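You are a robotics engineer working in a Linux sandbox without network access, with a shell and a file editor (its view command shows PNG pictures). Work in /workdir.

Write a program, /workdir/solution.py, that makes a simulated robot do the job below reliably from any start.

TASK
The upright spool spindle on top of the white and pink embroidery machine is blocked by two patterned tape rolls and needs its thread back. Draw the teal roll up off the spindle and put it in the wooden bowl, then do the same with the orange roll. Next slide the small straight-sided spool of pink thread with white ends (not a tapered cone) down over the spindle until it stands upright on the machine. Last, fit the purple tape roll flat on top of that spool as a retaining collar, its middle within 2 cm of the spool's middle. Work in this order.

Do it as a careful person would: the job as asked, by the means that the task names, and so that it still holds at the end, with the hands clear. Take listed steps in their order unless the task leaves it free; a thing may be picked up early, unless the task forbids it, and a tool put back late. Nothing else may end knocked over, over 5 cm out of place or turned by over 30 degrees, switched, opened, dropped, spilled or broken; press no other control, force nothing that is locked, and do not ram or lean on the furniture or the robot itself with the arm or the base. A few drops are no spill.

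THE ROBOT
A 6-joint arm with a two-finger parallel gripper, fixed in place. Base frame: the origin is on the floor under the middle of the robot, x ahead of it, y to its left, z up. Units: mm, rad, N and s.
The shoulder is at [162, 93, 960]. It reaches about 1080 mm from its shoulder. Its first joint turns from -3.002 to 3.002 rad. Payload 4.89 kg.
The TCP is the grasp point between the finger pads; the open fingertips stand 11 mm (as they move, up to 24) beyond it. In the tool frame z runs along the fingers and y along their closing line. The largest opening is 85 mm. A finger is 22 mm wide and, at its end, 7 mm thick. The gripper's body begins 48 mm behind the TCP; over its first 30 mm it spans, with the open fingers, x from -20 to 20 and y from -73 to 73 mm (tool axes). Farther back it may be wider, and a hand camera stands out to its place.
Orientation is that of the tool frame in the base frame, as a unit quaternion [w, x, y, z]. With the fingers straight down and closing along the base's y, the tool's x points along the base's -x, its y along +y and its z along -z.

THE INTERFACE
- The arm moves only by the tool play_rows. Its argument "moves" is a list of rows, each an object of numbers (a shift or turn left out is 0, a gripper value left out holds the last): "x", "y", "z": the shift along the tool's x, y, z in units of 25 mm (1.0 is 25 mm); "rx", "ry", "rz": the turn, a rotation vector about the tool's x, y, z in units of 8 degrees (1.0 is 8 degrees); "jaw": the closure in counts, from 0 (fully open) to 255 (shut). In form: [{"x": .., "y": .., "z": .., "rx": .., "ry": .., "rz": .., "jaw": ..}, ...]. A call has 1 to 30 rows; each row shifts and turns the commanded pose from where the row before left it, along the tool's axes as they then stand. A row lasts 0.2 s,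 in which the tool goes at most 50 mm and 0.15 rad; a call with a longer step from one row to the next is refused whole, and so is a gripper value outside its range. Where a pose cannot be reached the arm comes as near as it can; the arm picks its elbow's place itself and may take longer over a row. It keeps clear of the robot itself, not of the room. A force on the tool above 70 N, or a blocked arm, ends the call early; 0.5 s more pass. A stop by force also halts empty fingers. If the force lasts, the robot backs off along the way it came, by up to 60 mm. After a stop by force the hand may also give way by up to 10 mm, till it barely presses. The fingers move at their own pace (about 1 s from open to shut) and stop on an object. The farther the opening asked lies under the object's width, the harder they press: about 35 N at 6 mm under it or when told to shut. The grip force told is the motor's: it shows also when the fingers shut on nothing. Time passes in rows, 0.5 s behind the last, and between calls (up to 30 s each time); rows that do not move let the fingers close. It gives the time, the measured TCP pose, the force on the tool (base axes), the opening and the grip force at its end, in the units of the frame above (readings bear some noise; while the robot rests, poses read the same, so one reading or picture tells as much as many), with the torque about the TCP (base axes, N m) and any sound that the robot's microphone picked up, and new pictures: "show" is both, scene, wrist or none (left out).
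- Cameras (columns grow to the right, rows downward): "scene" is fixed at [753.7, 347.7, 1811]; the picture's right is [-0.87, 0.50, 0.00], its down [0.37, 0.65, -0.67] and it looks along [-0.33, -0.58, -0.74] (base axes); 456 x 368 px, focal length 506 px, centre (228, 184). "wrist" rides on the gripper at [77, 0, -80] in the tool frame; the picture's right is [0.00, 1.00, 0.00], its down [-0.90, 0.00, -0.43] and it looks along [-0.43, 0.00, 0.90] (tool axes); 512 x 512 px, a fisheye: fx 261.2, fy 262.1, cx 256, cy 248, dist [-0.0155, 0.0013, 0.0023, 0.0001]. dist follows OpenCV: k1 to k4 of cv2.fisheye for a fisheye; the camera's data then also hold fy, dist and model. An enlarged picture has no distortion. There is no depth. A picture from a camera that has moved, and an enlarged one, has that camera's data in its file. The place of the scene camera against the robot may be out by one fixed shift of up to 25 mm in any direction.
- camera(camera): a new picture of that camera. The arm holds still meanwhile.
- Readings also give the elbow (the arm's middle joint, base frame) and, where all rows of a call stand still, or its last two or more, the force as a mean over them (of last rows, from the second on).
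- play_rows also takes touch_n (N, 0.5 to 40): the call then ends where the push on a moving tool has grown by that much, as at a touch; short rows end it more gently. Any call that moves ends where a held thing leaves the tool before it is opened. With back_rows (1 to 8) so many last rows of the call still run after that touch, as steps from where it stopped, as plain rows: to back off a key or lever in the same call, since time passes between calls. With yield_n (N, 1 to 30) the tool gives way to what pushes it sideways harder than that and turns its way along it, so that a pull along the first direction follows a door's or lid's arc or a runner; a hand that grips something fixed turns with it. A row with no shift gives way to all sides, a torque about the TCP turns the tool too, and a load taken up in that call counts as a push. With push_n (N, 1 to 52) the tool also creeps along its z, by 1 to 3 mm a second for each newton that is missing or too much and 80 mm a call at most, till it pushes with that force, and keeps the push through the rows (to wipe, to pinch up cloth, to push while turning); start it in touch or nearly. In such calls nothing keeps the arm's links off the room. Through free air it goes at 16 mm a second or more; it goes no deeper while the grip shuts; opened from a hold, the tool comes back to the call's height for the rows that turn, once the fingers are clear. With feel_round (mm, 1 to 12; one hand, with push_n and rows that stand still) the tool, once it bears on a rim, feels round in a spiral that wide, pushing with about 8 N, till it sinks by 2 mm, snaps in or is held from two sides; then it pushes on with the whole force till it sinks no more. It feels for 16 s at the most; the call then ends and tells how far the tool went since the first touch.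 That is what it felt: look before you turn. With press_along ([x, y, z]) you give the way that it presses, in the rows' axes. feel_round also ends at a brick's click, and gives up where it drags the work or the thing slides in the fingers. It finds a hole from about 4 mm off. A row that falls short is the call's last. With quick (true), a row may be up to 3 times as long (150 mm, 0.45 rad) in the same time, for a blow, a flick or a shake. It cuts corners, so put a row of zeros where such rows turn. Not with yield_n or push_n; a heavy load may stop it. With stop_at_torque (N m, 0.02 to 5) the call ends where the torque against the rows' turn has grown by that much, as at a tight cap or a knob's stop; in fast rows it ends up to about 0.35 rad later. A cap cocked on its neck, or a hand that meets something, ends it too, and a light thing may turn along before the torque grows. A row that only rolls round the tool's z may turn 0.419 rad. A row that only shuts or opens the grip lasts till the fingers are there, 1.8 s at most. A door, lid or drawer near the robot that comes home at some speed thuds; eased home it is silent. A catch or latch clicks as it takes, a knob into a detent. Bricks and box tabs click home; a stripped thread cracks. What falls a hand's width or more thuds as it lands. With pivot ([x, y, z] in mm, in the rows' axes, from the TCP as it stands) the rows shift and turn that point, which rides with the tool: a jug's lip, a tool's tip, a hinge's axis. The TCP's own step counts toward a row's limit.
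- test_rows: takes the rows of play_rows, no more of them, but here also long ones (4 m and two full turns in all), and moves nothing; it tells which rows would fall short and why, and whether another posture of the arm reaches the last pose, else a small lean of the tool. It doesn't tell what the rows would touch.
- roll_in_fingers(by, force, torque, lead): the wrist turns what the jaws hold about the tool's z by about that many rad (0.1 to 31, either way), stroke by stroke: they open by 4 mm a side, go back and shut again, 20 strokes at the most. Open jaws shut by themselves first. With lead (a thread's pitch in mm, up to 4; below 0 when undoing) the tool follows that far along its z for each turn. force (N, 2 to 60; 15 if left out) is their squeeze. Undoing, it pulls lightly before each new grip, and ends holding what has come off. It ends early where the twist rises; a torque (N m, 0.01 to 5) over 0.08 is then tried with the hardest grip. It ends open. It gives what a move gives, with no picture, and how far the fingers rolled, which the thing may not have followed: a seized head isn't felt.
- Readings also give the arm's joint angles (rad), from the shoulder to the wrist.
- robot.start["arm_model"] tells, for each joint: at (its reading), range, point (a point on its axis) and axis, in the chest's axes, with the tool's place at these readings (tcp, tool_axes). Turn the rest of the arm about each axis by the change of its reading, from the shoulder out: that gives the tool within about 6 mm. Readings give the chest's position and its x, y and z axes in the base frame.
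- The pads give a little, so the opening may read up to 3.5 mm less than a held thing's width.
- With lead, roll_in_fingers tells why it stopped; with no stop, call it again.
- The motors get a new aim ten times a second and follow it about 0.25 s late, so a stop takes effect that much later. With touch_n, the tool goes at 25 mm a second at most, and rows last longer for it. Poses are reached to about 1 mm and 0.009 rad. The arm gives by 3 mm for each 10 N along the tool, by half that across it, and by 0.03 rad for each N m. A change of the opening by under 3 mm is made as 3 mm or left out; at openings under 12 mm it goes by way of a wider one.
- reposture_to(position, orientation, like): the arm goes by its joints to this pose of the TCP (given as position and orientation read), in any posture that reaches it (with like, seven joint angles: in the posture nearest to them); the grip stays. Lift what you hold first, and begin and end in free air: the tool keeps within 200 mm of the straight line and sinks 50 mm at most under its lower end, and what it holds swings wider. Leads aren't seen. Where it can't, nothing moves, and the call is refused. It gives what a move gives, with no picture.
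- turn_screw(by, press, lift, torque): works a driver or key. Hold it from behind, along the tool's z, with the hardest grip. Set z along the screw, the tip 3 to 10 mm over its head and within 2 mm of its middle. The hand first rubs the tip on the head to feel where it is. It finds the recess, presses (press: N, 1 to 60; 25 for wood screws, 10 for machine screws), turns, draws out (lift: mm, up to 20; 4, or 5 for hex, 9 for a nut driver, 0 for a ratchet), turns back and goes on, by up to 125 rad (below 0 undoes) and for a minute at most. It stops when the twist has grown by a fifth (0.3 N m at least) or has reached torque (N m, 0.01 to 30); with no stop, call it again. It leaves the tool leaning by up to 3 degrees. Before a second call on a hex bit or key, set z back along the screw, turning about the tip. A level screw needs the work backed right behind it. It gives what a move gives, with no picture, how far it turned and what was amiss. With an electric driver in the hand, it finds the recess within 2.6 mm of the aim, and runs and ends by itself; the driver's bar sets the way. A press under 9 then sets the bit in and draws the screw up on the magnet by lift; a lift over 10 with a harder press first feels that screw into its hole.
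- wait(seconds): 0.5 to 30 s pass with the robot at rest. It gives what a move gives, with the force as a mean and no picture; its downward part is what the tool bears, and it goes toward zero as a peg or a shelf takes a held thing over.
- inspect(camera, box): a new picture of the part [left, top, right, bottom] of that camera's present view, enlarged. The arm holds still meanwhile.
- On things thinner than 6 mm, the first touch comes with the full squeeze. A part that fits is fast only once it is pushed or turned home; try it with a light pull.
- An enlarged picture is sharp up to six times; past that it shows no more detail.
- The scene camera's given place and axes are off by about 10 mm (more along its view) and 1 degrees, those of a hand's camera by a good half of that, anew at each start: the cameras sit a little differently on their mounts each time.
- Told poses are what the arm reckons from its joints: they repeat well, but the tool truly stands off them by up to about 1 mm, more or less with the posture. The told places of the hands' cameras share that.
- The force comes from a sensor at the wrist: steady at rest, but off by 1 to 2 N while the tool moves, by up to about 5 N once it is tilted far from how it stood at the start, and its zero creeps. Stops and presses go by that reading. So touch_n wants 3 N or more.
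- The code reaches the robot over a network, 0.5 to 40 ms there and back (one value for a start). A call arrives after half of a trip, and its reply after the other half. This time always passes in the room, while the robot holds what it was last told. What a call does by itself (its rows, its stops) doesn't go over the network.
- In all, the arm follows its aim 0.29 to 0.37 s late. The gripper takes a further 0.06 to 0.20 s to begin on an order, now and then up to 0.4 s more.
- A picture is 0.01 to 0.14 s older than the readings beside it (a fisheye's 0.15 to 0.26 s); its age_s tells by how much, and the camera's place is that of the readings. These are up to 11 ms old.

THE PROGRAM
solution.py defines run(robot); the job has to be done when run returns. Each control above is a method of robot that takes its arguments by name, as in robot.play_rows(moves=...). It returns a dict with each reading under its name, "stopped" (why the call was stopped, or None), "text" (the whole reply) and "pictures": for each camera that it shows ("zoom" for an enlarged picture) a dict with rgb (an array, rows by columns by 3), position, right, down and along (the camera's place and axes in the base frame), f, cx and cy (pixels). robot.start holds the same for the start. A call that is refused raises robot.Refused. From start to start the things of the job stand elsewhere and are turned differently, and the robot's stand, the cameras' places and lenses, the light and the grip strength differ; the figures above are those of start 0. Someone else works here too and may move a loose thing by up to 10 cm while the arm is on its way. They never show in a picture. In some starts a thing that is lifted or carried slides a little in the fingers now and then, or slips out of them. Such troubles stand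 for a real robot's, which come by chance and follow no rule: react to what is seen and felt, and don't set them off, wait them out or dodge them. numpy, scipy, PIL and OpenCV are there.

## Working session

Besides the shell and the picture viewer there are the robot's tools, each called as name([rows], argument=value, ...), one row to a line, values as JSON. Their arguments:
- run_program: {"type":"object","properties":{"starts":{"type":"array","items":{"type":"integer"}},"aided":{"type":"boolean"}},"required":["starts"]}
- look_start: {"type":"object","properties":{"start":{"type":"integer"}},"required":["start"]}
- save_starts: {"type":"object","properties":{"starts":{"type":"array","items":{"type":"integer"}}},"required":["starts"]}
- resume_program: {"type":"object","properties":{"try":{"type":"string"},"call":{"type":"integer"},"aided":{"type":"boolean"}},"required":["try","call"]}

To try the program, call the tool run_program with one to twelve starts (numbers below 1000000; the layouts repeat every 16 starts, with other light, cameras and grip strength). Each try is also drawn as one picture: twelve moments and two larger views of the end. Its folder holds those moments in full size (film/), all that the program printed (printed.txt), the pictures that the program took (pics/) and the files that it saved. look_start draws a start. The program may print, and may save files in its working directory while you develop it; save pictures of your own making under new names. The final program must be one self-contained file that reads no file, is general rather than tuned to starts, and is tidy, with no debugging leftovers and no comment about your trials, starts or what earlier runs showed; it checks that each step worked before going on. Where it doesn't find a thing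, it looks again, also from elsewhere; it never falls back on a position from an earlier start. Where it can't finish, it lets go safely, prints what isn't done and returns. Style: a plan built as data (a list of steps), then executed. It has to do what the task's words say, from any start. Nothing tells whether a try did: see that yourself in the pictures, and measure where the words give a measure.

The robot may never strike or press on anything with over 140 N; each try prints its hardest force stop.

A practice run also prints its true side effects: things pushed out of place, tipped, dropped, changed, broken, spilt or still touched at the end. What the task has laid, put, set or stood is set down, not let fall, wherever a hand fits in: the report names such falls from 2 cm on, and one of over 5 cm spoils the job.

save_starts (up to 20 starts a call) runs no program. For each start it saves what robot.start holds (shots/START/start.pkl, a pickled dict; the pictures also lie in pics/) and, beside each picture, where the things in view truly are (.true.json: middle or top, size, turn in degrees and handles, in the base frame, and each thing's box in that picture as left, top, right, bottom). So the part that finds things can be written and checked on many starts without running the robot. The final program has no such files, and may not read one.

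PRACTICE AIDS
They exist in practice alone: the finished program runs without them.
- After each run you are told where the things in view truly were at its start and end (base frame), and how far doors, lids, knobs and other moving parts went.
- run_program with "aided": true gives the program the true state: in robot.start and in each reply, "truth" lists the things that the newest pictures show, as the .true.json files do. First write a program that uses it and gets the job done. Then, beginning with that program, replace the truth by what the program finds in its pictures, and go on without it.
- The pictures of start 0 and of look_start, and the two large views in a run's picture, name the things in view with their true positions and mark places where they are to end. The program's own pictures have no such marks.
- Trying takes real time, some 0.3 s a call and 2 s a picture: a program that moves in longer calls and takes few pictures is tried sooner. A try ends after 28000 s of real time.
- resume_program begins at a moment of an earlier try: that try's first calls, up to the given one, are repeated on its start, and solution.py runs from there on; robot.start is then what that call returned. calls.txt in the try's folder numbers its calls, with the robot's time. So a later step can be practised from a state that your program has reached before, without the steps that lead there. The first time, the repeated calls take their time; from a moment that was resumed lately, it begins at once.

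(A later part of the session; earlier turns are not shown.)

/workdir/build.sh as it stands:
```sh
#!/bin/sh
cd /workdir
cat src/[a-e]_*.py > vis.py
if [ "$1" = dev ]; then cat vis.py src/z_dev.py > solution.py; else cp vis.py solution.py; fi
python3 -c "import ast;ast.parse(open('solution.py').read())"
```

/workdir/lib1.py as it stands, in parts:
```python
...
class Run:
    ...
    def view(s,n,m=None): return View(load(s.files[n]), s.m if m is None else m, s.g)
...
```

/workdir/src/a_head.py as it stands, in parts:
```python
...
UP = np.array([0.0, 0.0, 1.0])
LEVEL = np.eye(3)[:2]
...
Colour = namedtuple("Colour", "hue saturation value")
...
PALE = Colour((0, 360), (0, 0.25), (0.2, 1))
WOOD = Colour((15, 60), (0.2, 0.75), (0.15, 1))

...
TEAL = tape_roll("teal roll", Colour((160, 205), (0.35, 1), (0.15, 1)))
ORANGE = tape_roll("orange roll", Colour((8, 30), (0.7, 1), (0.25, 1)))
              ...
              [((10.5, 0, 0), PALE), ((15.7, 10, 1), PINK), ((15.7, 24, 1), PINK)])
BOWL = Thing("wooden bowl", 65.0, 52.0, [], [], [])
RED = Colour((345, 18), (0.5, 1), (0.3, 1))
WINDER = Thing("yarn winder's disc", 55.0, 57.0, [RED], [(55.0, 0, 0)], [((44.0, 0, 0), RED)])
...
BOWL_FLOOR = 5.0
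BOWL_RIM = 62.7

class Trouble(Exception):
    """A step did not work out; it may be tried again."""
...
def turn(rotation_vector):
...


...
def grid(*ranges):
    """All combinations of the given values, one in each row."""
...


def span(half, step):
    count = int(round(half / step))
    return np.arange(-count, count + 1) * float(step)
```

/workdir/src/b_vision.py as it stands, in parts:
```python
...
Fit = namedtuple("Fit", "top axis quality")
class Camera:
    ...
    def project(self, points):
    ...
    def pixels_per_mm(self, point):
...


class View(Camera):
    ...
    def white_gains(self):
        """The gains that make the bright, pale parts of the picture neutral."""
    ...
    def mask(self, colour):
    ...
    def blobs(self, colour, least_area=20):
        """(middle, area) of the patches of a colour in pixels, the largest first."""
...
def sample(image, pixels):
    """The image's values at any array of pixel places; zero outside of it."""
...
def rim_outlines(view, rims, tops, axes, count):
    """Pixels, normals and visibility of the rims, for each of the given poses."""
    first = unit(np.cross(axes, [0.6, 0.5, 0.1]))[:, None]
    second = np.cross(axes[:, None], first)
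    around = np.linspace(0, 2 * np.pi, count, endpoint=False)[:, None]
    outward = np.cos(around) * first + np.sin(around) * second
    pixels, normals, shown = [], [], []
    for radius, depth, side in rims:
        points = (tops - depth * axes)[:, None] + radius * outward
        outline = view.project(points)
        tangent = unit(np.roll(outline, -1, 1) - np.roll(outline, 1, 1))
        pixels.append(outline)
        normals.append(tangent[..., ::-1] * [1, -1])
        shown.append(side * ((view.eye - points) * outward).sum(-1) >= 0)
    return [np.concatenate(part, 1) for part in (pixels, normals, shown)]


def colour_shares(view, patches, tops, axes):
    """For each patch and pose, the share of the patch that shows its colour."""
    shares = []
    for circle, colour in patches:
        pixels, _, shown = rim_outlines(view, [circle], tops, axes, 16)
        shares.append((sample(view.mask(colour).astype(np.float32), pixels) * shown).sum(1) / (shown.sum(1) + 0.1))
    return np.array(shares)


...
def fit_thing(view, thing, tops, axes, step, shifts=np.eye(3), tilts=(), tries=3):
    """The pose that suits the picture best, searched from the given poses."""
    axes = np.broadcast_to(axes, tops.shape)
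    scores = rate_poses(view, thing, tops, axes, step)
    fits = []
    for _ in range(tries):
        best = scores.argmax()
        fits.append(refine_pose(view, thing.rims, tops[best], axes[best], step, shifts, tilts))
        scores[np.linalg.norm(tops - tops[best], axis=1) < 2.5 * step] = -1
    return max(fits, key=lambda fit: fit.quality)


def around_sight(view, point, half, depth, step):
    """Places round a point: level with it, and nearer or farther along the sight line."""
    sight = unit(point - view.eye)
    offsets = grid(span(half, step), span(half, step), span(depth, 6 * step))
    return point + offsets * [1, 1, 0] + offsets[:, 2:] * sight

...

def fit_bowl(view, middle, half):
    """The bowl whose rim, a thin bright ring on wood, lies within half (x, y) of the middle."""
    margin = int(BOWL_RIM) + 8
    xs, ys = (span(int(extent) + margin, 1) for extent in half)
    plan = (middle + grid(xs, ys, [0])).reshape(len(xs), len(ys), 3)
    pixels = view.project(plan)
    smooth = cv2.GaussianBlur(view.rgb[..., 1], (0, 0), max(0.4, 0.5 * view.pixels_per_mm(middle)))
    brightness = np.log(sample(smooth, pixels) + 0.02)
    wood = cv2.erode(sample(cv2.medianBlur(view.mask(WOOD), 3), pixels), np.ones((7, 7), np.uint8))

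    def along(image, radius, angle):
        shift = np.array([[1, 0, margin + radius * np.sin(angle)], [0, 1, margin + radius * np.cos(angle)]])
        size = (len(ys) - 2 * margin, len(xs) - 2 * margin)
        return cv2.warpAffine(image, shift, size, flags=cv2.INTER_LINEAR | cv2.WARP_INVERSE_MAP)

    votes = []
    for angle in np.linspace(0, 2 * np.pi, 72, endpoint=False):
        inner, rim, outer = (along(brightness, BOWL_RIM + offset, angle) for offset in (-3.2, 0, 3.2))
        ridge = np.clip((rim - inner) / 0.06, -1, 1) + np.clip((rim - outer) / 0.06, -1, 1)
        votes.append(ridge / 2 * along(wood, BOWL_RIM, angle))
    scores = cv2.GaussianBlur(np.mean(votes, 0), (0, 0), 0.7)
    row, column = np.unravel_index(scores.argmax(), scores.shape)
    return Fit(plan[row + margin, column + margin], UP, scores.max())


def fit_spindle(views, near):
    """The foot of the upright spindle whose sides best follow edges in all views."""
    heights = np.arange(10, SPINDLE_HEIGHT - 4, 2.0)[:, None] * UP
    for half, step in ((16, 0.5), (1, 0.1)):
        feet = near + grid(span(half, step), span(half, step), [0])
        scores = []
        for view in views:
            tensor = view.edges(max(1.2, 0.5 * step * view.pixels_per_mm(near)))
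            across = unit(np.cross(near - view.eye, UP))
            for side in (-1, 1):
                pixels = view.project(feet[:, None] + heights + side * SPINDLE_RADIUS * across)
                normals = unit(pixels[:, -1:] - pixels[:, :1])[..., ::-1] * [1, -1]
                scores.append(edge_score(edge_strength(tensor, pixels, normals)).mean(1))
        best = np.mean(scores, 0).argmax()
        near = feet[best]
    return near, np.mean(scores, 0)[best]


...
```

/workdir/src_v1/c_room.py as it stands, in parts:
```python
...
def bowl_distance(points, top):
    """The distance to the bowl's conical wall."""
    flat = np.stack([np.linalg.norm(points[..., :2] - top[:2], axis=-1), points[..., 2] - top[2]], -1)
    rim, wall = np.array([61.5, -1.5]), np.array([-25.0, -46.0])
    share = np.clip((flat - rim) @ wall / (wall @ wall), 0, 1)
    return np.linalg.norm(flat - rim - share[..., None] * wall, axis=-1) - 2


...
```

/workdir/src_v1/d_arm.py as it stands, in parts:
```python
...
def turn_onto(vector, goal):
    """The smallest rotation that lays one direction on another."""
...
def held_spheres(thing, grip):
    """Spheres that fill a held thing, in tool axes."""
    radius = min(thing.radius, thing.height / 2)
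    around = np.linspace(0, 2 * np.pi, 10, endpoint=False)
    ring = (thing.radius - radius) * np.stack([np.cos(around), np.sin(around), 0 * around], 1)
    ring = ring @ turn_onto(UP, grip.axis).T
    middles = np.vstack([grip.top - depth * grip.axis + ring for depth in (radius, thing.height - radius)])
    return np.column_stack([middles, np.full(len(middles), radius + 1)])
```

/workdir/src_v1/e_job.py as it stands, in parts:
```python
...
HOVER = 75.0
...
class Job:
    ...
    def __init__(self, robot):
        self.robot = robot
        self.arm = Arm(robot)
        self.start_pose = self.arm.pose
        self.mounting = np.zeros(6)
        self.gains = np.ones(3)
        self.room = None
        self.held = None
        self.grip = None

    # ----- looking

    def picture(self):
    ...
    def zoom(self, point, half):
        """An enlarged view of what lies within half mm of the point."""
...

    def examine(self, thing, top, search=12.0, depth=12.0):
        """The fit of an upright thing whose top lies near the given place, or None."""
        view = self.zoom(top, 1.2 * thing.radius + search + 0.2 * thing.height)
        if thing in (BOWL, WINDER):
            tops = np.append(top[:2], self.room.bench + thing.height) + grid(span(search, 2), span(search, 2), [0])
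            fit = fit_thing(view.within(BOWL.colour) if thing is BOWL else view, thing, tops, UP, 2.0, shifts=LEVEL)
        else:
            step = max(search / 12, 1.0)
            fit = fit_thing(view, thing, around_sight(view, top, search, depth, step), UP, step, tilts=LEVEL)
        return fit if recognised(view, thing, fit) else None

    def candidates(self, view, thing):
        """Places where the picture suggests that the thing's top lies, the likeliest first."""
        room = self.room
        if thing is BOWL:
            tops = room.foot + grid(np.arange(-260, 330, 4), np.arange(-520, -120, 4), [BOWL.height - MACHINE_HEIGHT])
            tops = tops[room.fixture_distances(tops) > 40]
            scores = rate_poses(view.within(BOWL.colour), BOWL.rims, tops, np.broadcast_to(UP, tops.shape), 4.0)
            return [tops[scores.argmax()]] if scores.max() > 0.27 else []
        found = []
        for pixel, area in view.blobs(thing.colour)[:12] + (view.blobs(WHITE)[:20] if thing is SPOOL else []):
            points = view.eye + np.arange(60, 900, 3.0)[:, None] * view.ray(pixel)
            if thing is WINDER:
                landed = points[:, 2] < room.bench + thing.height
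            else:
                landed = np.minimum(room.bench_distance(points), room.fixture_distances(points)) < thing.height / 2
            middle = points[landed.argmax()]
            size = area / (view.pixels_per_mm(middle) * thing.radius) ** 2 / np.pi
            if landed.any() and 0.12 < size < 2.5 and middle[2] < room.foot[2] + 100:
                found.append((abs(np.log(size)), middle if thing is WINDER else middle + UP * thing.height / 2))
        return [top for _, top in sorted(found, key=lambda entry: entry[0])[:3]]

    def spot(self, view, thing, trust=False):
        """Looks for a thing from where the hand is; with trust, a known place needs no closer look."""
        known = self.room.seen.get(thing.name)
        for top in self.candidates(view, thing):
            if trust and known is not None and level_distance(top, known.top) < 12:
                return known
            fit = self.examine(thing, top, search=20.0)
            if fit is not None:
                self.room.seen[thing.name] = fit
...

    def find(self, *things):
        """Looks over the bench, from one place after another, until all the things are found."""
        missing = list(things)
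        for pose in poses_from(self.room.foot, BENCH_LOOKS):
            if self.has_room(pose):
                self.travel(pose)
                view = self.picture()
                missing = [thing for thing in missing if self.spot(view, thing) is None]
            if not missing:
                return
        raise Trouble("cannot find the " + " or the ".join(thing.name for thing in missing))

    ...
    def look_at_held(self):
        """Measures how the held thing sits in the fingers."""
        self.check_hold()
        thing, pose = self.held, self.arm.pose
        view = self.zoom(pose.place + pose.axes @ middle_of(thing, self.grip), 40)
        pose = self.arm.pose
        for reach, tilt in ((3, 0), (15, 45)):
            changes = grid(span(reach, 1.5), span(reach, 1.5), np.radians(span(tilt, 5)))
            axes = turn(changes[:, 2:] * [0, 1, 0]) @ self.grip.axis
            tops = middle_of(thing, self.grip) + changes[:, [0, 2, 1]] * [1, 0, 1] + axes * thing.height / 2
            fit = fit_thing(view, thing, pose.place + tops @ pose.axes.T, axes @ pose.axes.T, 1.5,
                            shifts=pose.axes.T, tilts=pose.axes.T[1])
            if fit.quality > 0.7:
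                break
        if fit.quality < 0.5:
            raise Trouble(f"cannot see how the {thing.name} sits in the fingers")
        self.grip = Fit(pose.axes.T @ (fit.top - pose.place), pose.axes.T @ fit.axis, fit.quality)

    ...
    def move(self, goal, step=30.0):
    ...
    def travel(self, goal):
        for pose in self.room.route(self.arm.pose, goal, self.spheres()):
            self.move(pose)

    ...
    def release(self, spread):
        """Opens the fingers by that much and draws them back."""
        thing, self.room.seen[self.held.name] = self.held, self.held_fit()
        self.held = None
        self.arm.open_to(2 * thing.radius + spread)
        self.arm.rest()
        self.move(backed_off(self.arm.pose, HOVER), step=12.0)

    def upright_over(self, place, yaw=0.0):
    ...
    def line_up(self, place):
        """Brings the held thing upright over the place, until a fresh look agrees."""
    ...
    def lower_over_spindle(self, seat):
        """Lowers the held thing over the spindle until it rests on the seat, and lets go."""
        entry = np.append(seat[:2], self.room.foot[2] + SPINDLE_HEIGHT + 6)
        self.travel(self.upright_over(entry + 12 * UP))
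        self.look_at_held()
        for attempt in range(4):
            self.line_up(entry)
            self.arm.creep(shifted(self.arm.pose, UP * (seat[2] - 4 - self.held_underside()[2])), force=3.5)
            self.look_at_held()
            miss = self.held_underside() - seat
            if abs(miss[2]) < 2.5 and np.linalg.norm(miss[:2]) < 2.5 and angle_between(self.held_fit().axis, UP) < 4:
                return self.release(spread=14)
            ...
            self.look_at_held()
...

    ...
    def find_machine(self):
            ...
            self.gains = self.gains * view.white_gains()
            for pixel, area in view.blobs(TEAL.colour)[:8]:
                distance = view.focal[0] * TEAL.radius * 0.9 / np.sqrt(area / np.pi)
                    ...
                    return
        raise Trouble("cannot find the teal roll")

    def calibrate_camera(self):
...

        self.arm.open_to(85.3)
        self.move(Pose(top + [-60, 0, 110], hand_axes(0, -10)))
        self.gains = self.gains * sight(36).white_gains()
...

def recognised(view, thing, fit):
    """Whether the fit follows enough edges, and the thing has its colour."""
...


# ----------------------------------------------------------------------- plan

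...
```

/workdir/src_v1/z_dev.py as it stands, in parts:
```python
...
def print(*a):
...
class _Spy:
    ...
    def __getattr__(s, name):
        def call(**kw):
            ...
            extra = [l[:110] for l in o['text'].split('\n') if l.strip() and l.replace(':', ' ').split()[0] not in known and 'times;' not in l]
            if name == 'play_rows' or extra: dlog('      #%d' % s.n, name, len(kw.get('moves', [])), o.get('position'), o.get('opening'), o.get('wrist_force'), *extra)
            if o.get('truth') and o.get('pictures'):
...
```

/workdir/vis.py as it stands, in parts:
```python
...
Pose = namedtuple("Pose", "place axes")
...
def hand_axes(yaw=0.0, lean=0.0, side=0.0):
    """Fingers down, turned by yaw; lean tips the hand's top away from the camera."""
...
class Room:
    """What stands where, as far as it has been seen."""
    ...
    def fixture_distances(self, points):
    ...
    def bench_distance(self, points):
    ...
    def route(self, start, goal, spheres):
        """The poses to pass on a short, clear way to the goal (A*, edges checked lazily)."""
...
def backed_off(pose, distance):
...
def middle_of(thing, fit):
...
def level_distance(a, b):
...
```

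View /workdir/m.png

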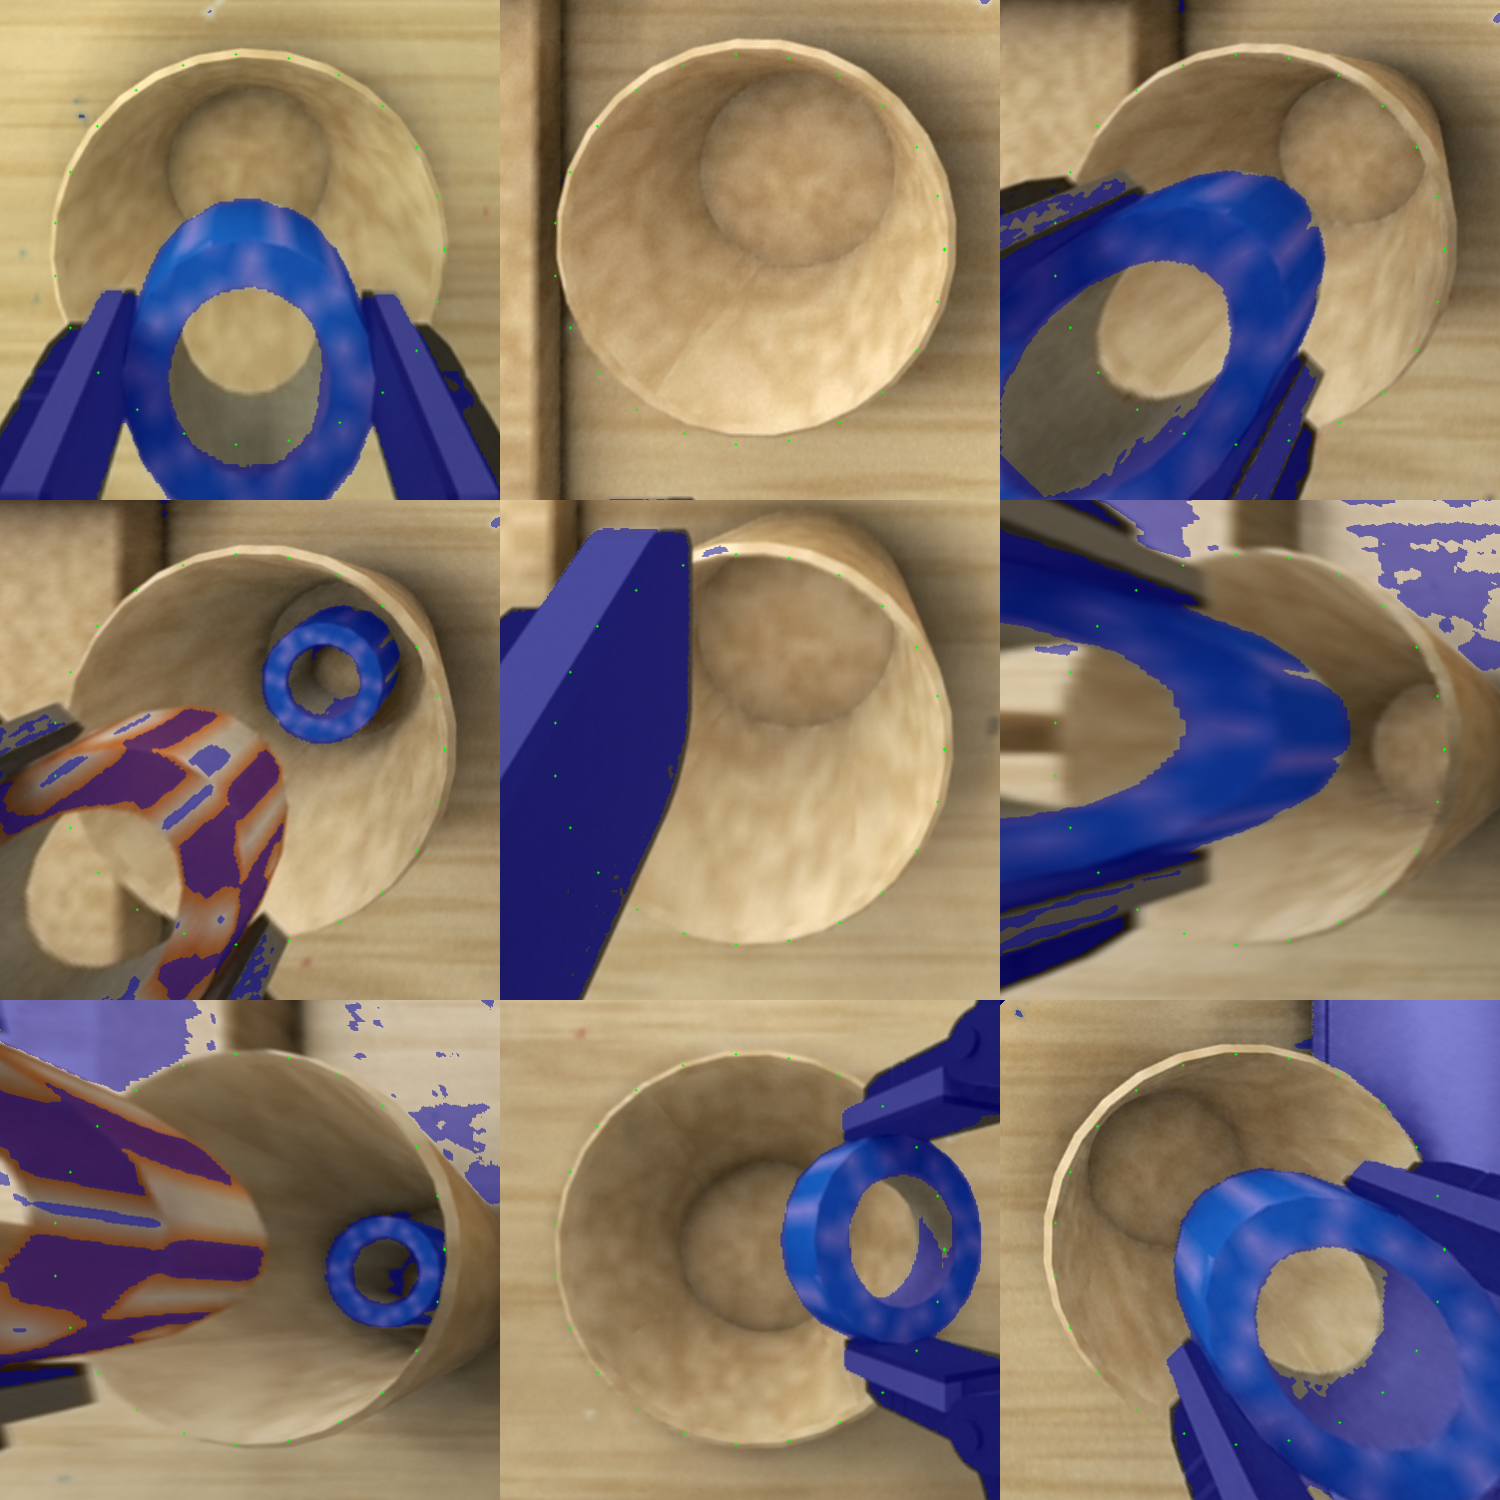

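```bash
cd /workdir && cat > t.py <<'EOF'
from lib1 import *
truth={'006_start1':(726,-325,730,-8),'007_start0':(619,-410,630,-8),'007_start2':(511,-157,630,42),'007_start3':(755,-317,630,92),'007_start4':(648,-92,730,92),'007_start15':(905,-302,680,42)}
sel={'006_start1':(38,42,52,55,85,87,119,121,212),'007_start0':(44,48,69,77,108,116,174),'007_start2':(41,67,71,102,108),'007_start3':(43,47,73,112,120,183),'007_start4':(46,50,78,84,116,140),'007_start15':(52,56,79,81,84,86,100,103,109)}
def scores(view, middle, half, variant):
    margin=74
    xs, ys = (span(int(extent) + margin, 1) for extent in half)
    plan = (middle + grid(xs, ys, [0])).reshape(len(xs), len(ys), 3)
    pixels = view.project(plan)
    smooth = cv2.GaussianBlur(view.rgb[..., 1], (0, 0), max(0.5, 0.6 * view.pixels_per_mm(middle)))
    B = np.log(sample(smooth, pixels) + 0.02)
    wood = cv2.erode(sample(cv2.medianBlur(view.mask(Colour((15,60),(0.12,0.7),(0.25,1))), 3), pixels), np.ones((5, 5), np.uint8))
    def along(image, radius, angle):
        shift = np.array([[1, 0, margin + radius * np.sin(angle)], [0, 1, margin + radius * np.cos(angle)]])
        return cv2.warpAffine(image, shift, (len(ys) - 2 * margin, len(xs) - 2 * margin), flags=cv2.INTER_LINEAR | cv2.WARP_INVERSE_MAP)
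    gx,gy=np.gradient(B); out={k:0 for k in variant}; vis=0
    for a in np.linspace(0, 2 * np.pi, 60, endpoint=False):
        w=along(wood,63,a); vis=vis+w/60
        ac=gx*np.float32(np.cos(a))+gy*np.float32(np.sin(a)); tg=np.abs(-gx*np.float32(np.sin(a))+gy*np.float32(np.cos(a)))
        for k in variant:
            if k=='A':
                i,r,o=(along(B,63.2+d,a) for d in (-3.2,0,3.2)); v=(np.clip((r-i)/.06,-1,1)+np.clip((r-o)/.06,-1,1))/2
            if k=='B':
                e=(np.abs(ac)-2*tg)/(np.abs(ac)+2*tg+0.015); v=np.maximum(along(e,61.8,a),along(e,64.5,a))
            if k=='C':
                e=(np.abs(ac)-2*tg)/(np.abs(ac)+2*tg+0.015); v=(along(e,61.8,a)+along(e,64.5,a))/2
            if k=='D':
                e=(np.abs(ac)-2*tg)/(np.abs(ac)+2*tg+0.015); e1=(ac-2*tg)/(np.abs(ac)+2*tg+0.015); v=(along(np.maximum(e1,-0.3),61.8,a)+along(np.maximum(e,-0.3),64.5,a))/2
            if k=='E':
                e=np.maximum(np.abs(ac)-3*tg,0); e=e/(e+0.012); v=np.maximum(along(e,61.8,a),along(e,64.5,a))
            if k=='F':
                e=np.maximum(np.abs(ac)-3*tg,0); e=e/(e+0.012); v=(along(e*(ac>0),61.8,a)+along(e,64.5,a))/2
            out[k]=out[k]+v*w/60
    return plan[margin:-margin,margin:-margin],out,vis
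R={k:[] for k in 'ABCDEF'}
for d,(bx,by,fx,fy) in truth.items():
    r=Run(d)
    for n in sel[d]:
        v=r.view(n); P,out,vis=scores(v,np.array([fx+35,fy-320,929.]),(295,200),'ABCDEF')
        D=np.hypot(P[...,0]-bx,P[...,1]-by); line=[]
        for k,s in out.items():
            s=cv2.GaussianBlur(s,(0,0),0.7); t=np.where(D<10,s,-1); i=np.unravel_index(t.argmax(),t.shape)
            R[k].append((t.max(),s[D>15].max(),D[i])); line.append('%s %.2f/%.2f'%(k,t.max(),s[D>15].max()))
        print(d[4:],n,'vis %.2f'%vis[i],'err',P[i][:2]-[bx,by],*line)
for k,a in R.items(): a=np.array(a); print(k,'min true',np.sort(a[:,0])[:4],'max false',np.sort(a[:,1])[-3:],'ratio',np.sort(a[:,0]/a[:,1])[:5],'err',a[:,2].mean().round(1))
EOF
python3 t.py
```

```text
start1 38 vis 1.00 err [0. 0.] A 0.51/0.14 B 0.51/0.20 C 0.36/0.11 D 0.23/0.07 E 0.68/0.33 F 0.43/0.19
start1 42 vis 1.00 err [1. 0.] A 0.60/0.14 B 0.59/0.23 C 0.42/0.09 D 0.34/0.08 E 0.76/0.37 F 0.53/0.22
start1 52 vis 0.82 err [ 1. -1.] A 0.43/0.13 B 0.44/0.15 C 0.31/0.10 D 0.18/0.08 E 0.58/0.27 F 0.33/0.19
start1 55 vis 0.85 err [0. 1.] A 0.55/0.14 B 0.51/0.20 C 0.37/0.08 D 0.26/0.08 E 0.66/0.30 F 0.43/0.19
start1 85 vis 0.70 err [1. 0.] A 0.47/0.13 B 0.36/0.13 C 0.24/0.06 D 0.22/0.06 E 0.49/0.26 F 0.36/0.14
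start1 87 vis 0.70 err [1. 0.] A 0.46/0.14 B 0.34/0.14 C 0.24/0.06 D 0.22/0.05 E 0.49/0.26 F 0.37/0.14
start1 119 vis 0.82 err [1. 0.] A 0.51/0.15 B 0.35/0.15 C 0.21/0.08 D 0.20/0.07 E 0.52/0.26 F 0.36/0.15
start1 121 vis 0.85 err [1. 0.] A 0.51/0.16 B 0.37/0.14 C 0.23/0.06 D 0.22/0.04 E 0.53/0.25 F 0.38/0.15
start1 212 vis 0.30 err [4. 2.] A 0.22/0.14 B 0.15/0.17 C 0.11/0.08 D 0.11/0.06 E 0.20/0.29 F 0.16/0.17
start0 44 vis 1.00 err [-3.  0.] A 0.36/0.14 B 0.58/0.19 C 0.43/0.09 D 0.22/0.09 E 0.77/0.34 F 0.45/0.20
start0 48 vis 0.97 err [-2.  1.] A 0.44/0.15 B 0.63/0.19 C 0.46/0.06 D 0.30/0.07 E 0.81/0.35 F 0.51/0.22
start0 69 vis 0.82 err [-1.  0.] A 0.37/0.19 B 0.36/0.12 C 0.24/0.06 D 0.17/0.06 E 0.54/0.26 F 0.35/0.16
start0 77 vis 0.78 err [-1.  0.] A 0.36/0.15 B 0.37/0.10 C 0.24/0.05 D 0.18/0.04 E 0.52/0.24 F 0.34/0.15
start0 108 vis 0.90 err [0. 0.] A 0.41/0.20 B 0.50/0.14 C 0.35/0.08 D 0.23/0.08 E 0.66/0.28 F 0.42/0.17
start0 116 vis 0.92 err [0. 0.] A 0.42/0.18 B 0.48/0.14 C 0.32/0.05 D 0.23/0.04 E 0.65/0.26 F 0.42/0.16
start0 174 vis 0.47 err [-1.  0.] A 0.25/0.15 B 0.23/0.15 C 0.15/0.07 D 0.12/0.07 E 0.31/0.27 F 0.21/0.17
start2 41 vis 1.00 err [-1. -2.] A 0.53/0.17 B 0.55/0.19 C 0.40/0.13 D 0.26/0.07 E 0.74/0.29 F 0.47/0.18
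start2 67 vis 0.70 err [ 0. -1.] A 0.47/0.16 B 0.34/0.12 C 0.23/0.05 D 0.22/0.04 E 0.49/0.25 F 0.37/0.15
start2 71 vis 0.68 err [ 0. -1.] A 0.44/0.14 B 0.27/0.10 C 0.17/0.04 D 0.16/0.03 E 0.43/0.19 F 0.31/0.10
start2 102 vis 0.75 err [ 0. -1.] A 0.50/0.17 B 0.34/0.13 C 0.23/0.07 D 0.21/0.07 E 0.50/0.26 F 0.37/0.13
start2 108 vis 0.75 err [ 0. -1.] A 0.46/0.19 B 0.30/0.12 C 0.18/0.03 D 0.19/0.03 E 0.48/0.22 F 0.35/0.12
start3 43 vis 0.65 err [-1. -2.] A 0.31/0.14 B 0.32/0.17 C 0.23/0.10 D 0.11/0.08 E 0.42/0.28 F 0.23/0.16
start3 47 vis 0.67 err [ 0. -1.] A 0.41/0.13 B 0.40/0.19 C 0.26/0.09 D 0.17/0.09 E 0.53/0.30 F 0.31/0.19
start3 73 vis 0.80 err [-2. -4.] A 0.29/0.13 B 0.34/0.14 C 0.19/0.07 D 0.17/0.04 E 0.47/0.24 F 0.31/0.14
start3 112 vis 0.68 err [-2. -5.] A 0.26/0.13 B 0.30/0.12 C 0.17/0.06 D 0.19/0.07 E 0.45/0.26 F 0.30/0.17
start3 120 vis 0.67 err [-1. -5.] A 0.28/0.15 B 0.32/0.15 C 0.19/0.10 D 0.19/0.07 E 0.45/0.26 F 0.30/0.18
start3 183 vis 0.62 err [-3. -1.] A 0.27/0.13 B 0.29/0.17 C 0.21/0.10 D 0.09/0.10 E 0.43/0.27 F 0.23/0.17
start4 46 vis 1.00 err [-2. -2.] A 0.50/0.17 B 0.52/0.19 C 0.36/0.12 D 0.24/0.06 E 0.70/0.30 F 0.45/0.18
start4 50 vis 0.97 err [-1. -1.] A 0.55/0.12 B 0.58/0.15 C 0.41/0.03 D 0.33/0.03 E 0.75/0.31 F 0.53/0.17
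start4 78 vis 0.52 err [-1. -1.] A 0.39/0.14 B 0.29/0.10 C 0.21/0.06 D 0.21/0.06 E 0.41/0.21 F 0.33/0.11
start4 84 vis 0.53 err [-1. -1.] A 0.37/0.14 B 0.28/0.10 C 0.20/0.04 D 0.20/0.02 E 0.41/0.20 F 0.32/0.11
start4 116 vis 0.83 err [ 0. -1.] A 0.51/0.14 B 0.38/0.09 C 0.24/0.03 D 0.22/0.01 E 0.55/0.23 F 0.40/0.14
start4 140 vis 0.68 err [ 0. -1.] A 0.42/0.17 B 0.27/0.12 C 0.14/0.05 D 0.13/0.05 E 0.39/0.23 F 0.26/0.12
start15 52 vis 1.00 err [1. 1.] A 0.43/0.13 B 0.53/0.17 C 0.41/0.10 D 0.21/0.08 E 0.68/0.29 F 0.38/0.20
start15 56 vis 1.00 err [0. 1.] A 0.58/0.14 B 0.57/0.19 C 0.40/0.06 D 0.29/0.06 E 0.75/0.35 F 0.48/0.20
start15 79 vis 0.73 err [-1.  0.] A 0.29/0.15 B 0.35/0.11 C 0.21/0.03 D 0.19/0.03 E 0.49/0.24 F 0.31/0.17
start15 81 vis 0.73 err [-1.  0.] A 0.35/0.14 B 0.37/0.10 C 0.23/0.04 D 0.21/0.02 E 0.51/0.22 F 0.34/0.13
start15 84 vis 0.72 err [-1.  1.] A 0.17/0.12 B 0.32/0.17 C 0.24/0.14 D 0.06/0.11 E 0.42/0.27 F 0.21/0.17
start15 86 vis 0.65 err [-1.  1.] A 0.33/0.12 B 0.38/0.14 C 0.24/0.08 D 0.14/0.03 E 0.49/0.25 F 0.27/0.15
start15 100 vis 0.65 err [-1.  1.] A 0.30/0.12 B 0.36/0.14 C 0.22/0.09 D 0.13/0.03 E 0.49/0.24 F 0.26/0.14
start15 103 vis 0.50 err [-2.  0.] A 0.19/0.14 B 0.20/0.13 C 0.13/0.09 D 0.08/0.09 E 0.29/0.25 F 0.17/0.15
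start15 109 vis 0.80 err [-2.  3.] A 0.34/0.14 B 0.37/0.16 C 0.24/0.07 D 0.10/0.05 E 0.50/0.28 F 0.25/0.17
A min true [0.17 0.19 0.22 0.25] max false [0.19 0.19 0.2 ] ratio [1.37 1.39 1.53 1.71 1.91] err 2.2
B min true [0.15 0.2  0.23 0.27] max false [0.2  0.2  0.23] ratio [0.91 1.49 1.51 1.76 1.85] err 2.2
C min true [0.11 0.13 0.14 0.15] max false [0.12 0.13 0.14] ratio [1.28 1.37 1.76 1.95 2.01] err 1.8
D min true [0.06 0.08 0.09 0.1 ] max false [0.09 0.1  0.11] ratio [0.61 0.84 0.9  1.29 1.79] err 1.8
E min true [0.2  0.29 0.31 0.39] max false [0.35 0.35 0.37] ratio [0.69 1.16 1.18 1.53 1.53] err 2.1
F min true [0.16 0.17 0.21 0.21] max false [0.2  0.22 0.22] ratio [0.89 1.14 1.23 1.23 1.35] err 1.7
```

```bash
cd /workdir && python3 - <<'EOF'
def sub(f,a,b,n=1):
    s=open(f).read(); assert a in s,(f,a); open(f,'w').write(s.replace(a,b) if n==0 else s.replace(a,b,n))
def cut(f,a,b,new):
    s=open(f).read(); i=s.index(a); j=s.index(b,i); open(f,'w').write(s[:i]+new+s[j:])
h='src/a_head.py'
sub(h,"WOOD = Colour((15, 60), (0.2, 0.75), (0.15, 1))","WOOD = Colour((15, 60), (0.12, 0.7), (0.25, 1))")
sub(h,'"wooden bowl", 65.0, 52.0','"wooden bowl", 65.0, 49.0')
sub(h,"BOWL_RIM = 62.7","BOWL_RIM = 63.2")
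v='src/b_vision.py'
cut(v,'def fit_bowl(','def fit_spindle(','''def fit_bowl(view, middle, half):
    """The bowl whose rim, a thin bright ring on wood, lies within half (x, y) of the middle."""
    margin = int(BOWL_RIM) + 8
    xs, ys = (span(int(extent) + margin, 1) for extent in half)
    plan = (middle + grid(xs, ys, [0])).reshape(len(xs), len(ys), 3)
    pixels = view.project(plan)
    smooth = cv2.GaussianBlur(view.rgb[..., 1], (0, 0), max(0.5, 0.6 * view.pixels_per_mm(middle)))
    brightness = np.log(sample(smooth, pixels) + 0.02)
    slope_x, slope_y = np.gradient(brightness)
    wood = cv2.erode(sample(cv2.medianBlur(view.mask(WOOD), 3), pixels), np.ones((5, 5), np.uint8))

    def at_rim(image, x, y, offset):
        shift = np.array([[1, 0, margin + (BOWL_RIM + offset) * y], [0, 1, margin + (BOWL_RIM + offset) * x]])
        size = (len(ys) - 2 * margin, len(xs) - 2 * margin)
        return cv2.warpAffine(image, shift, size, flags=cv2.INTER_LINEAR | cv2.WARP_INVERSE_MAP)

    votes = []
    for x, y in circle(60).tolist():
        across, along = np.abs(slope_x * x + slope_y * y), 2 * np.abs(slope_y * x - slope_x * y)
        edge = (across - along) / (across + along + 0.015)
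        rim = at_rim(brightness, x, y, 0)
        vote = sum(at_rim(edge, x, y, 1.35 * side) / 2
                   + np.clip((rim - at_rim(brightness, x, y, 3.2 * side)) / 0.06, -1, 1) / 4 for side in (-1, 1))
        votes.append(vote * at_rim(wood, x, y, 0))
    scores = cv2.GaussianBlur(np.mean(votes, 0), (0, 0), 0.7)
    row, column = np.unravel_index(scores.argmax(), scores.shape)
    return Fit(plan[row + margin, column + margin], UP, scores.max())


''')
sub(v,"for circle, colour in patches:","for band, colour in patches:")
sub(v,"rim_outlines(view, [circle], tops","rim_outlines(view, [band], tops")
sub(v,'''    around = np.linspace(0, 2 * np.pi, count, endpoint=False)[:, None]
    outward = np.cos(around) * first + np.sin(around) * second
''','''    outward = circle(count)[:, :1] * first + circle(count)[:, 1:] * second
''')
sub(h,"def span(",'''def circle(count):
    """Points evenly spaced round the unit circle."""
    angles = np.linspace(0, 2 * np.pi, count, endpoint=False)
    return np.stack([np.cos(angles), np.sin(angles)], 1)


def span(''')
sub('src/d_arm.py','''    around = np.linspace(0, 2 * np.pi, 10, endpoint=False)
    ring = (thing.radius - radius) * np.stack([np.cos(around), np.sin(around), 0 * around], 1)
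    ring = ring @ turn_onto(UP, grip.axis).T
''','''    ring = (thing.radius - radius) * circle(10) @ LEVEL @ turn_onto(UP, grip.axis).T
''')
sub('src/c_room.py',"np.array([61.5, -1.5]), np.array([-25.0, -46.0])","np.array([62.5, 1.0]), np.array([-26.0, -45.0])")
EOF
./build.sh dev; cat > t.py <<'EOF'
from lib1 import *
truth={'006_start1':(726,-325,730,-8),'007_start0':(619,-410,630,-8),'007_start2':(511,-157,630,42),'007_start3':(755,-317,630,92),'007_start4':(648,-92,730,92),'007_start15':(905,-302,680,42)}
for d,(bx,by,fx,fy) in truth.items():
    r=Run(d); out=[]
    for n in r.files:
        if n<36 or n>200 : continue
        if not r.files[n].endswith('wrist'): continue
        v=r.view(n)
        f=fit_bowl(v,np.array([fx+35,fy-320,929.]),(295,200))
        e=np.hypot(f.top[0]-bx,f.top[1]-by)
        out.append('%d:%.2f/%s'%(n,f.quality,'%.0f'%e if e<15 else 'X'))
    print(d,' '.join(out))
EOF
time python3 t.py
```

```text
006_start1 38:0.58/1 49:0.59/1 52:0.49/1 55:0.57/1 58:0.62/2 61:0.54/1 65:0.51/1 85:0.45/1 119:0.44/0 144:0.13/2
007_start0 44:0.61/3 69:0.39/1 108:0.48/0 139:0.09/X 174:0.27/1 181:0.24/4
007_start2 41:0.62/3 67:0.44/2 102:0.45/2 132:0.31/1 169:0.35/1
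007_start3 43:0.33/2 73:0.30/4 112:0.27/4 143:0.09/X 183:0.32/2
007_start4 46:0.60/3 78:0.40/2 110:0.49/2 140:0.35/2 151:0.36/2 156:0.57/3 163:0.27/1 170:0.26/1
007_start15 52:0.55/2 79:0.33/1 84:0.27/2 91:0.35/1 98:0.29/3 103:0.19/1 106:0.17/4 109:0.36/3 116:0.33/1 121:0.27/1 128:0.31/1 133:0.28/2 138:0.24/2 141:0.19/3 144:0.41/3 151:0.33/1 156:0.26/2 161:0.19/2 166:0.19/4 169:0.41/4 176:0.33/1 183:0.26/1 188:0.24/1 191:0.16/5 194:0.39/2
real	0m18.703s
user	0m25.892s
sys	0m3.256s
```

```bash
cd /workdir && python3 - <<'EOF'
def sub(f,a,b,n=1):
    s=open(f).read(); assert a in s,(f,a); open(f,'w').write(s.replace(a,b) if n==0 else s.replace(a,b,n))
def cut(f,a,b,new):
    s=open(f).read(); i=s.index(a); j=s.index(b,i); open(f,'w').write(s[:i]+new+s[j:])
j='src/e_job.py'
cut(j,'    def examine(','    def find(','''    def examine(self, thing, top, search=12.0, depth=12.0):
        """The fit of an upright thing whose top lies near the given place, or None."""
        if thing is BOWL:
            return self.look_for_bowl(self.picture(), top, (search, search))
        view = self.zoom(top, 1.2 * thing.radius + search + 0.2 * thing.height)
        if thing is WINDER:
            tops = np.append(top[:2], self.room.bench + thing.height) + grid(span(search, 2), span(search, 2), [0])
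            fit = fit_thing(view, thing, tops, UP, 2.0, shifts=LEVEL)
        else:
            step = max(search / 12, 1.0)
            fit = fit_thing(view, thing, around_sight(view, top, search, depth, step), UP, step, tilts=LEVEL)
        return fit if recognised(view, thing, fit) else None

    def look_for_bowl(self, view, middle, half):
        fit = fit_bowl(view, np.append(middle[:2], self.room.bench + BOWL.height), half)
        return fit if fit.quality > 0.2 else None

    def candidates(self, view, thing):
        """Places where the picture suggests that the thing's top lies, the likeliest first."""
        room, found = self.room, []
        for pixel, area in (blob for colour in thing.cues for blob in view.blobs(colour)[:20]):
            points = view.eye + np.arange(60, 900, 3.0)[:, None] * view.ray(pixel)
            if thing is WINDER:
                landed = points[:, 2] < room.bench + thing.height
            else:
                landed = np.minimum(room.bench_distance(points), room.fixture_distances(points)) < thing.height / 2
            middle = points[landed.argmax()]
            size = area / (view.pixels_per_mm(middle) * thing.radius) ** 2 / np.pi
            if landed.any() and 0.12 < size < 2.5 and middle[2] < room.foot[2] + 100:
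                found.append((abs(np.log(size)), middle if thing is WINDER else middle + UP * thing.height / 2))
        return [top for _, top in sorted(found, key=lambda entry: entry[0])[:3]]

    def spot(self, view, thing, trust=False):
        """Looks for a thing from where the hand is; with trust, a known place needs no closer look."""
        known = self.room.seen.get(thing.name)
        if thing is BOWL:
            fit = self.look_for_bowl(view, self.room.foot + [35, -340, 0], (295, 220))
            if fit is not None:
                self.room.seen[thing.name] = fit
            return fit
        for top in self.candidates(view, thing):
            if trust and known is not None and level_distance(top, known.top) < 20:
                return known
            fit = self.examine(thing, top, search=20.0)
            if fit is not None:
                self.room.seen[thing.name] = fit
                return fit
        return None

''')
cut(j,'        for reach, tilt in ((3, 0), (15, 45)):','        self.grip = Fit(pose.axes.T @ (fit.top - pose.place), pose.axes.T @ fit.axis, fit.quality)','''        fits = []
        for reach, tilt in ((3, 0), (15, 45)):
            changes = grid(span(reach, 1.5), span(reach, 1.5), np.radians(span(tilt, 5)))
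            axes = turn(changes[:, 2:] * [0, 1, 0]) @ self.grip.axis
            tops = middle_of(thing, self.grip) + changes[:, [0, 2, 1]] * [1, 0, 1] + axes * thing.height / 2
            fits.append(fit_thing(view, thing, pose.place + tops @ pose.axes.T, axes @ pose.axes.T, 1.5,
                                  shifts=pose.axes.T, tilts=pose.axes.T[1]))
            if fits[0].quality > 0.75:
                break
        fit = max(fits, key=lambda fit: fit.quality)
        if fit.quality < 0.5:
            raise Trouble(f"cannot see how the {thing.name} sits in the fingers")
''')
cut(j,'            for pixel, area in view.blobs(TEAL.colour)[:8]:','        raise Trouble("cannot find the teal roll")','''            for pixel, _ in view.blobs(TEAL.cues[0])[:8]:
                ray = view.ray(pixel)
                if ray[2] > -0.25:
                    continue
                close = self.zoom(view.eye + 400 * ray, 55)
                across = grid(span(0.05, 0.005), span(0.05, 0.005), [0])
                tops = view.eye + (np.geomspace(220, 800, 36)[:, None, None] * (ray + across)).reshape(-1, 3)
                fit = fit_thing(close, TEAL, tops, UP, 2.5)
                if recognised(close, TEAL, fit, least_quality=0.75):
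                    self.room = Room(fit.top - UP * (TEAL.height + ORANGE.height))
                    self.room.seen[TEAL.name] = fit
                    return
''')
cut(j,'def recognised(','# ----------------------------------------------------------------------- plan','')
sub(j,"self.move(Pose(top + [-60, 0, 110], hand_axes(0, -10)))","self.move(Pose(top + [-80, 0, 125], hand_axes(0, -10)))")
sub(j,'''        for pose in self.room.route(''','''        if self.way_out is not None:
            self.move(self.way_out, step=12.0)
            self.way_out = None
        for pose in self.room.route(''')
sub(j,"        self.grip = None\n","        self.grip = None\n        self.way_out = None\n")
sub(j,"            self.line_up(entry)\n","            self.line_up(entry)\n            self.way_out = self.arm.pose\n")
sub(j,"        self.move(backed_off(self.arm.pose, HOVER), step=12.0)\n","        self.way_out = None\n        self.move(backed_off(self.arm.pose, HOVER), step=12.0)\n")
sub('src/z_dev.py',"if name == 'play_rows' or extra:","if name == 'play_rows' or (extra and name != 'camera'):")
EOF
./build.sh dev; cat > t.py <<'EOF'
from lib1 import *
import time
for d,n,nz in (('007_start8',4,6),('006_start1',4,6),('007_start0',4,6),('007_start3',4,6),('007_start15',4,6),('007_start2',4,6),('007_start4',4,6)):
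    r=Run(d); r.m=np.zeros(6); view=r.view(n); close=r.view(nz); t=time.time()
    print(d,view.white_gains(),[(p.round(),round(a)) for p,a in view.blobs(TEAL.cues[0])[:4]])
    for pixel,_ in view.blobs(TEAL.cues[0])[:8]:
        ray=view.ray(pixel)
        if ray[2]>-0.25: continue
        across = grid(span(0.05, 0.005), span(0.05, 0.005), [0])
        tops = view.eye + (np.geomspace(220, 800, 36)[:, None, None] * (ray + across)).reshape(-1, 3)
        fit = fit_thing(close, TEAL, tops, UP, 2.5); print('   ',fit.top,fit.quality,recognised(close,TEAL,fit),time.time()-t); break
EOF
python3 t.py
```

```text
007_start8 [0.96 0.99 1.06] [(array([291., 270.]), 144)]
    [ 731.15  -10.34 1178.  ] 0.8958333333333334 [ True] 0.36913537979125977
006_start1 [1.   0.98 1.03] [(array([291., 276.]), 253)]
    [ 724.58  -12.73 1189.68] 0.890625 [ True] 0.3229970932006836
007_start0 [1. 1. 1.] [(array([300., 248.]), 468)]
    [ 634.77   -8.76 1183.87] 0.9114583333333334 [ True] 0.32366061210632324
007_start3 [0.98 1.   1.02] [(array([356., 246.]), 381)]
    [ 631.12   86.78 1182.46] 0.890625 [ True] 0.31880688667297363
007_start15 [0.99 1.   1.01] [(array([322., 260.]), 326)]
    [ 681.13   39.79 1180.42] 0.890625 [ True] 0.30597639083862305
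007_start2 [0.99 1.   1.01] [(array([330., 242.]), 482)]
    [ 627.67   39.31 1180.65] 0.9114583333333334 [ True] 0.31623315811157227
007_start4 [0.99 1.   1.  ] [(array([344., 274.]), 234)]
    [ 726.63   94.13 1184.83] 0.90625 [ True] 0.3295714855194092
```

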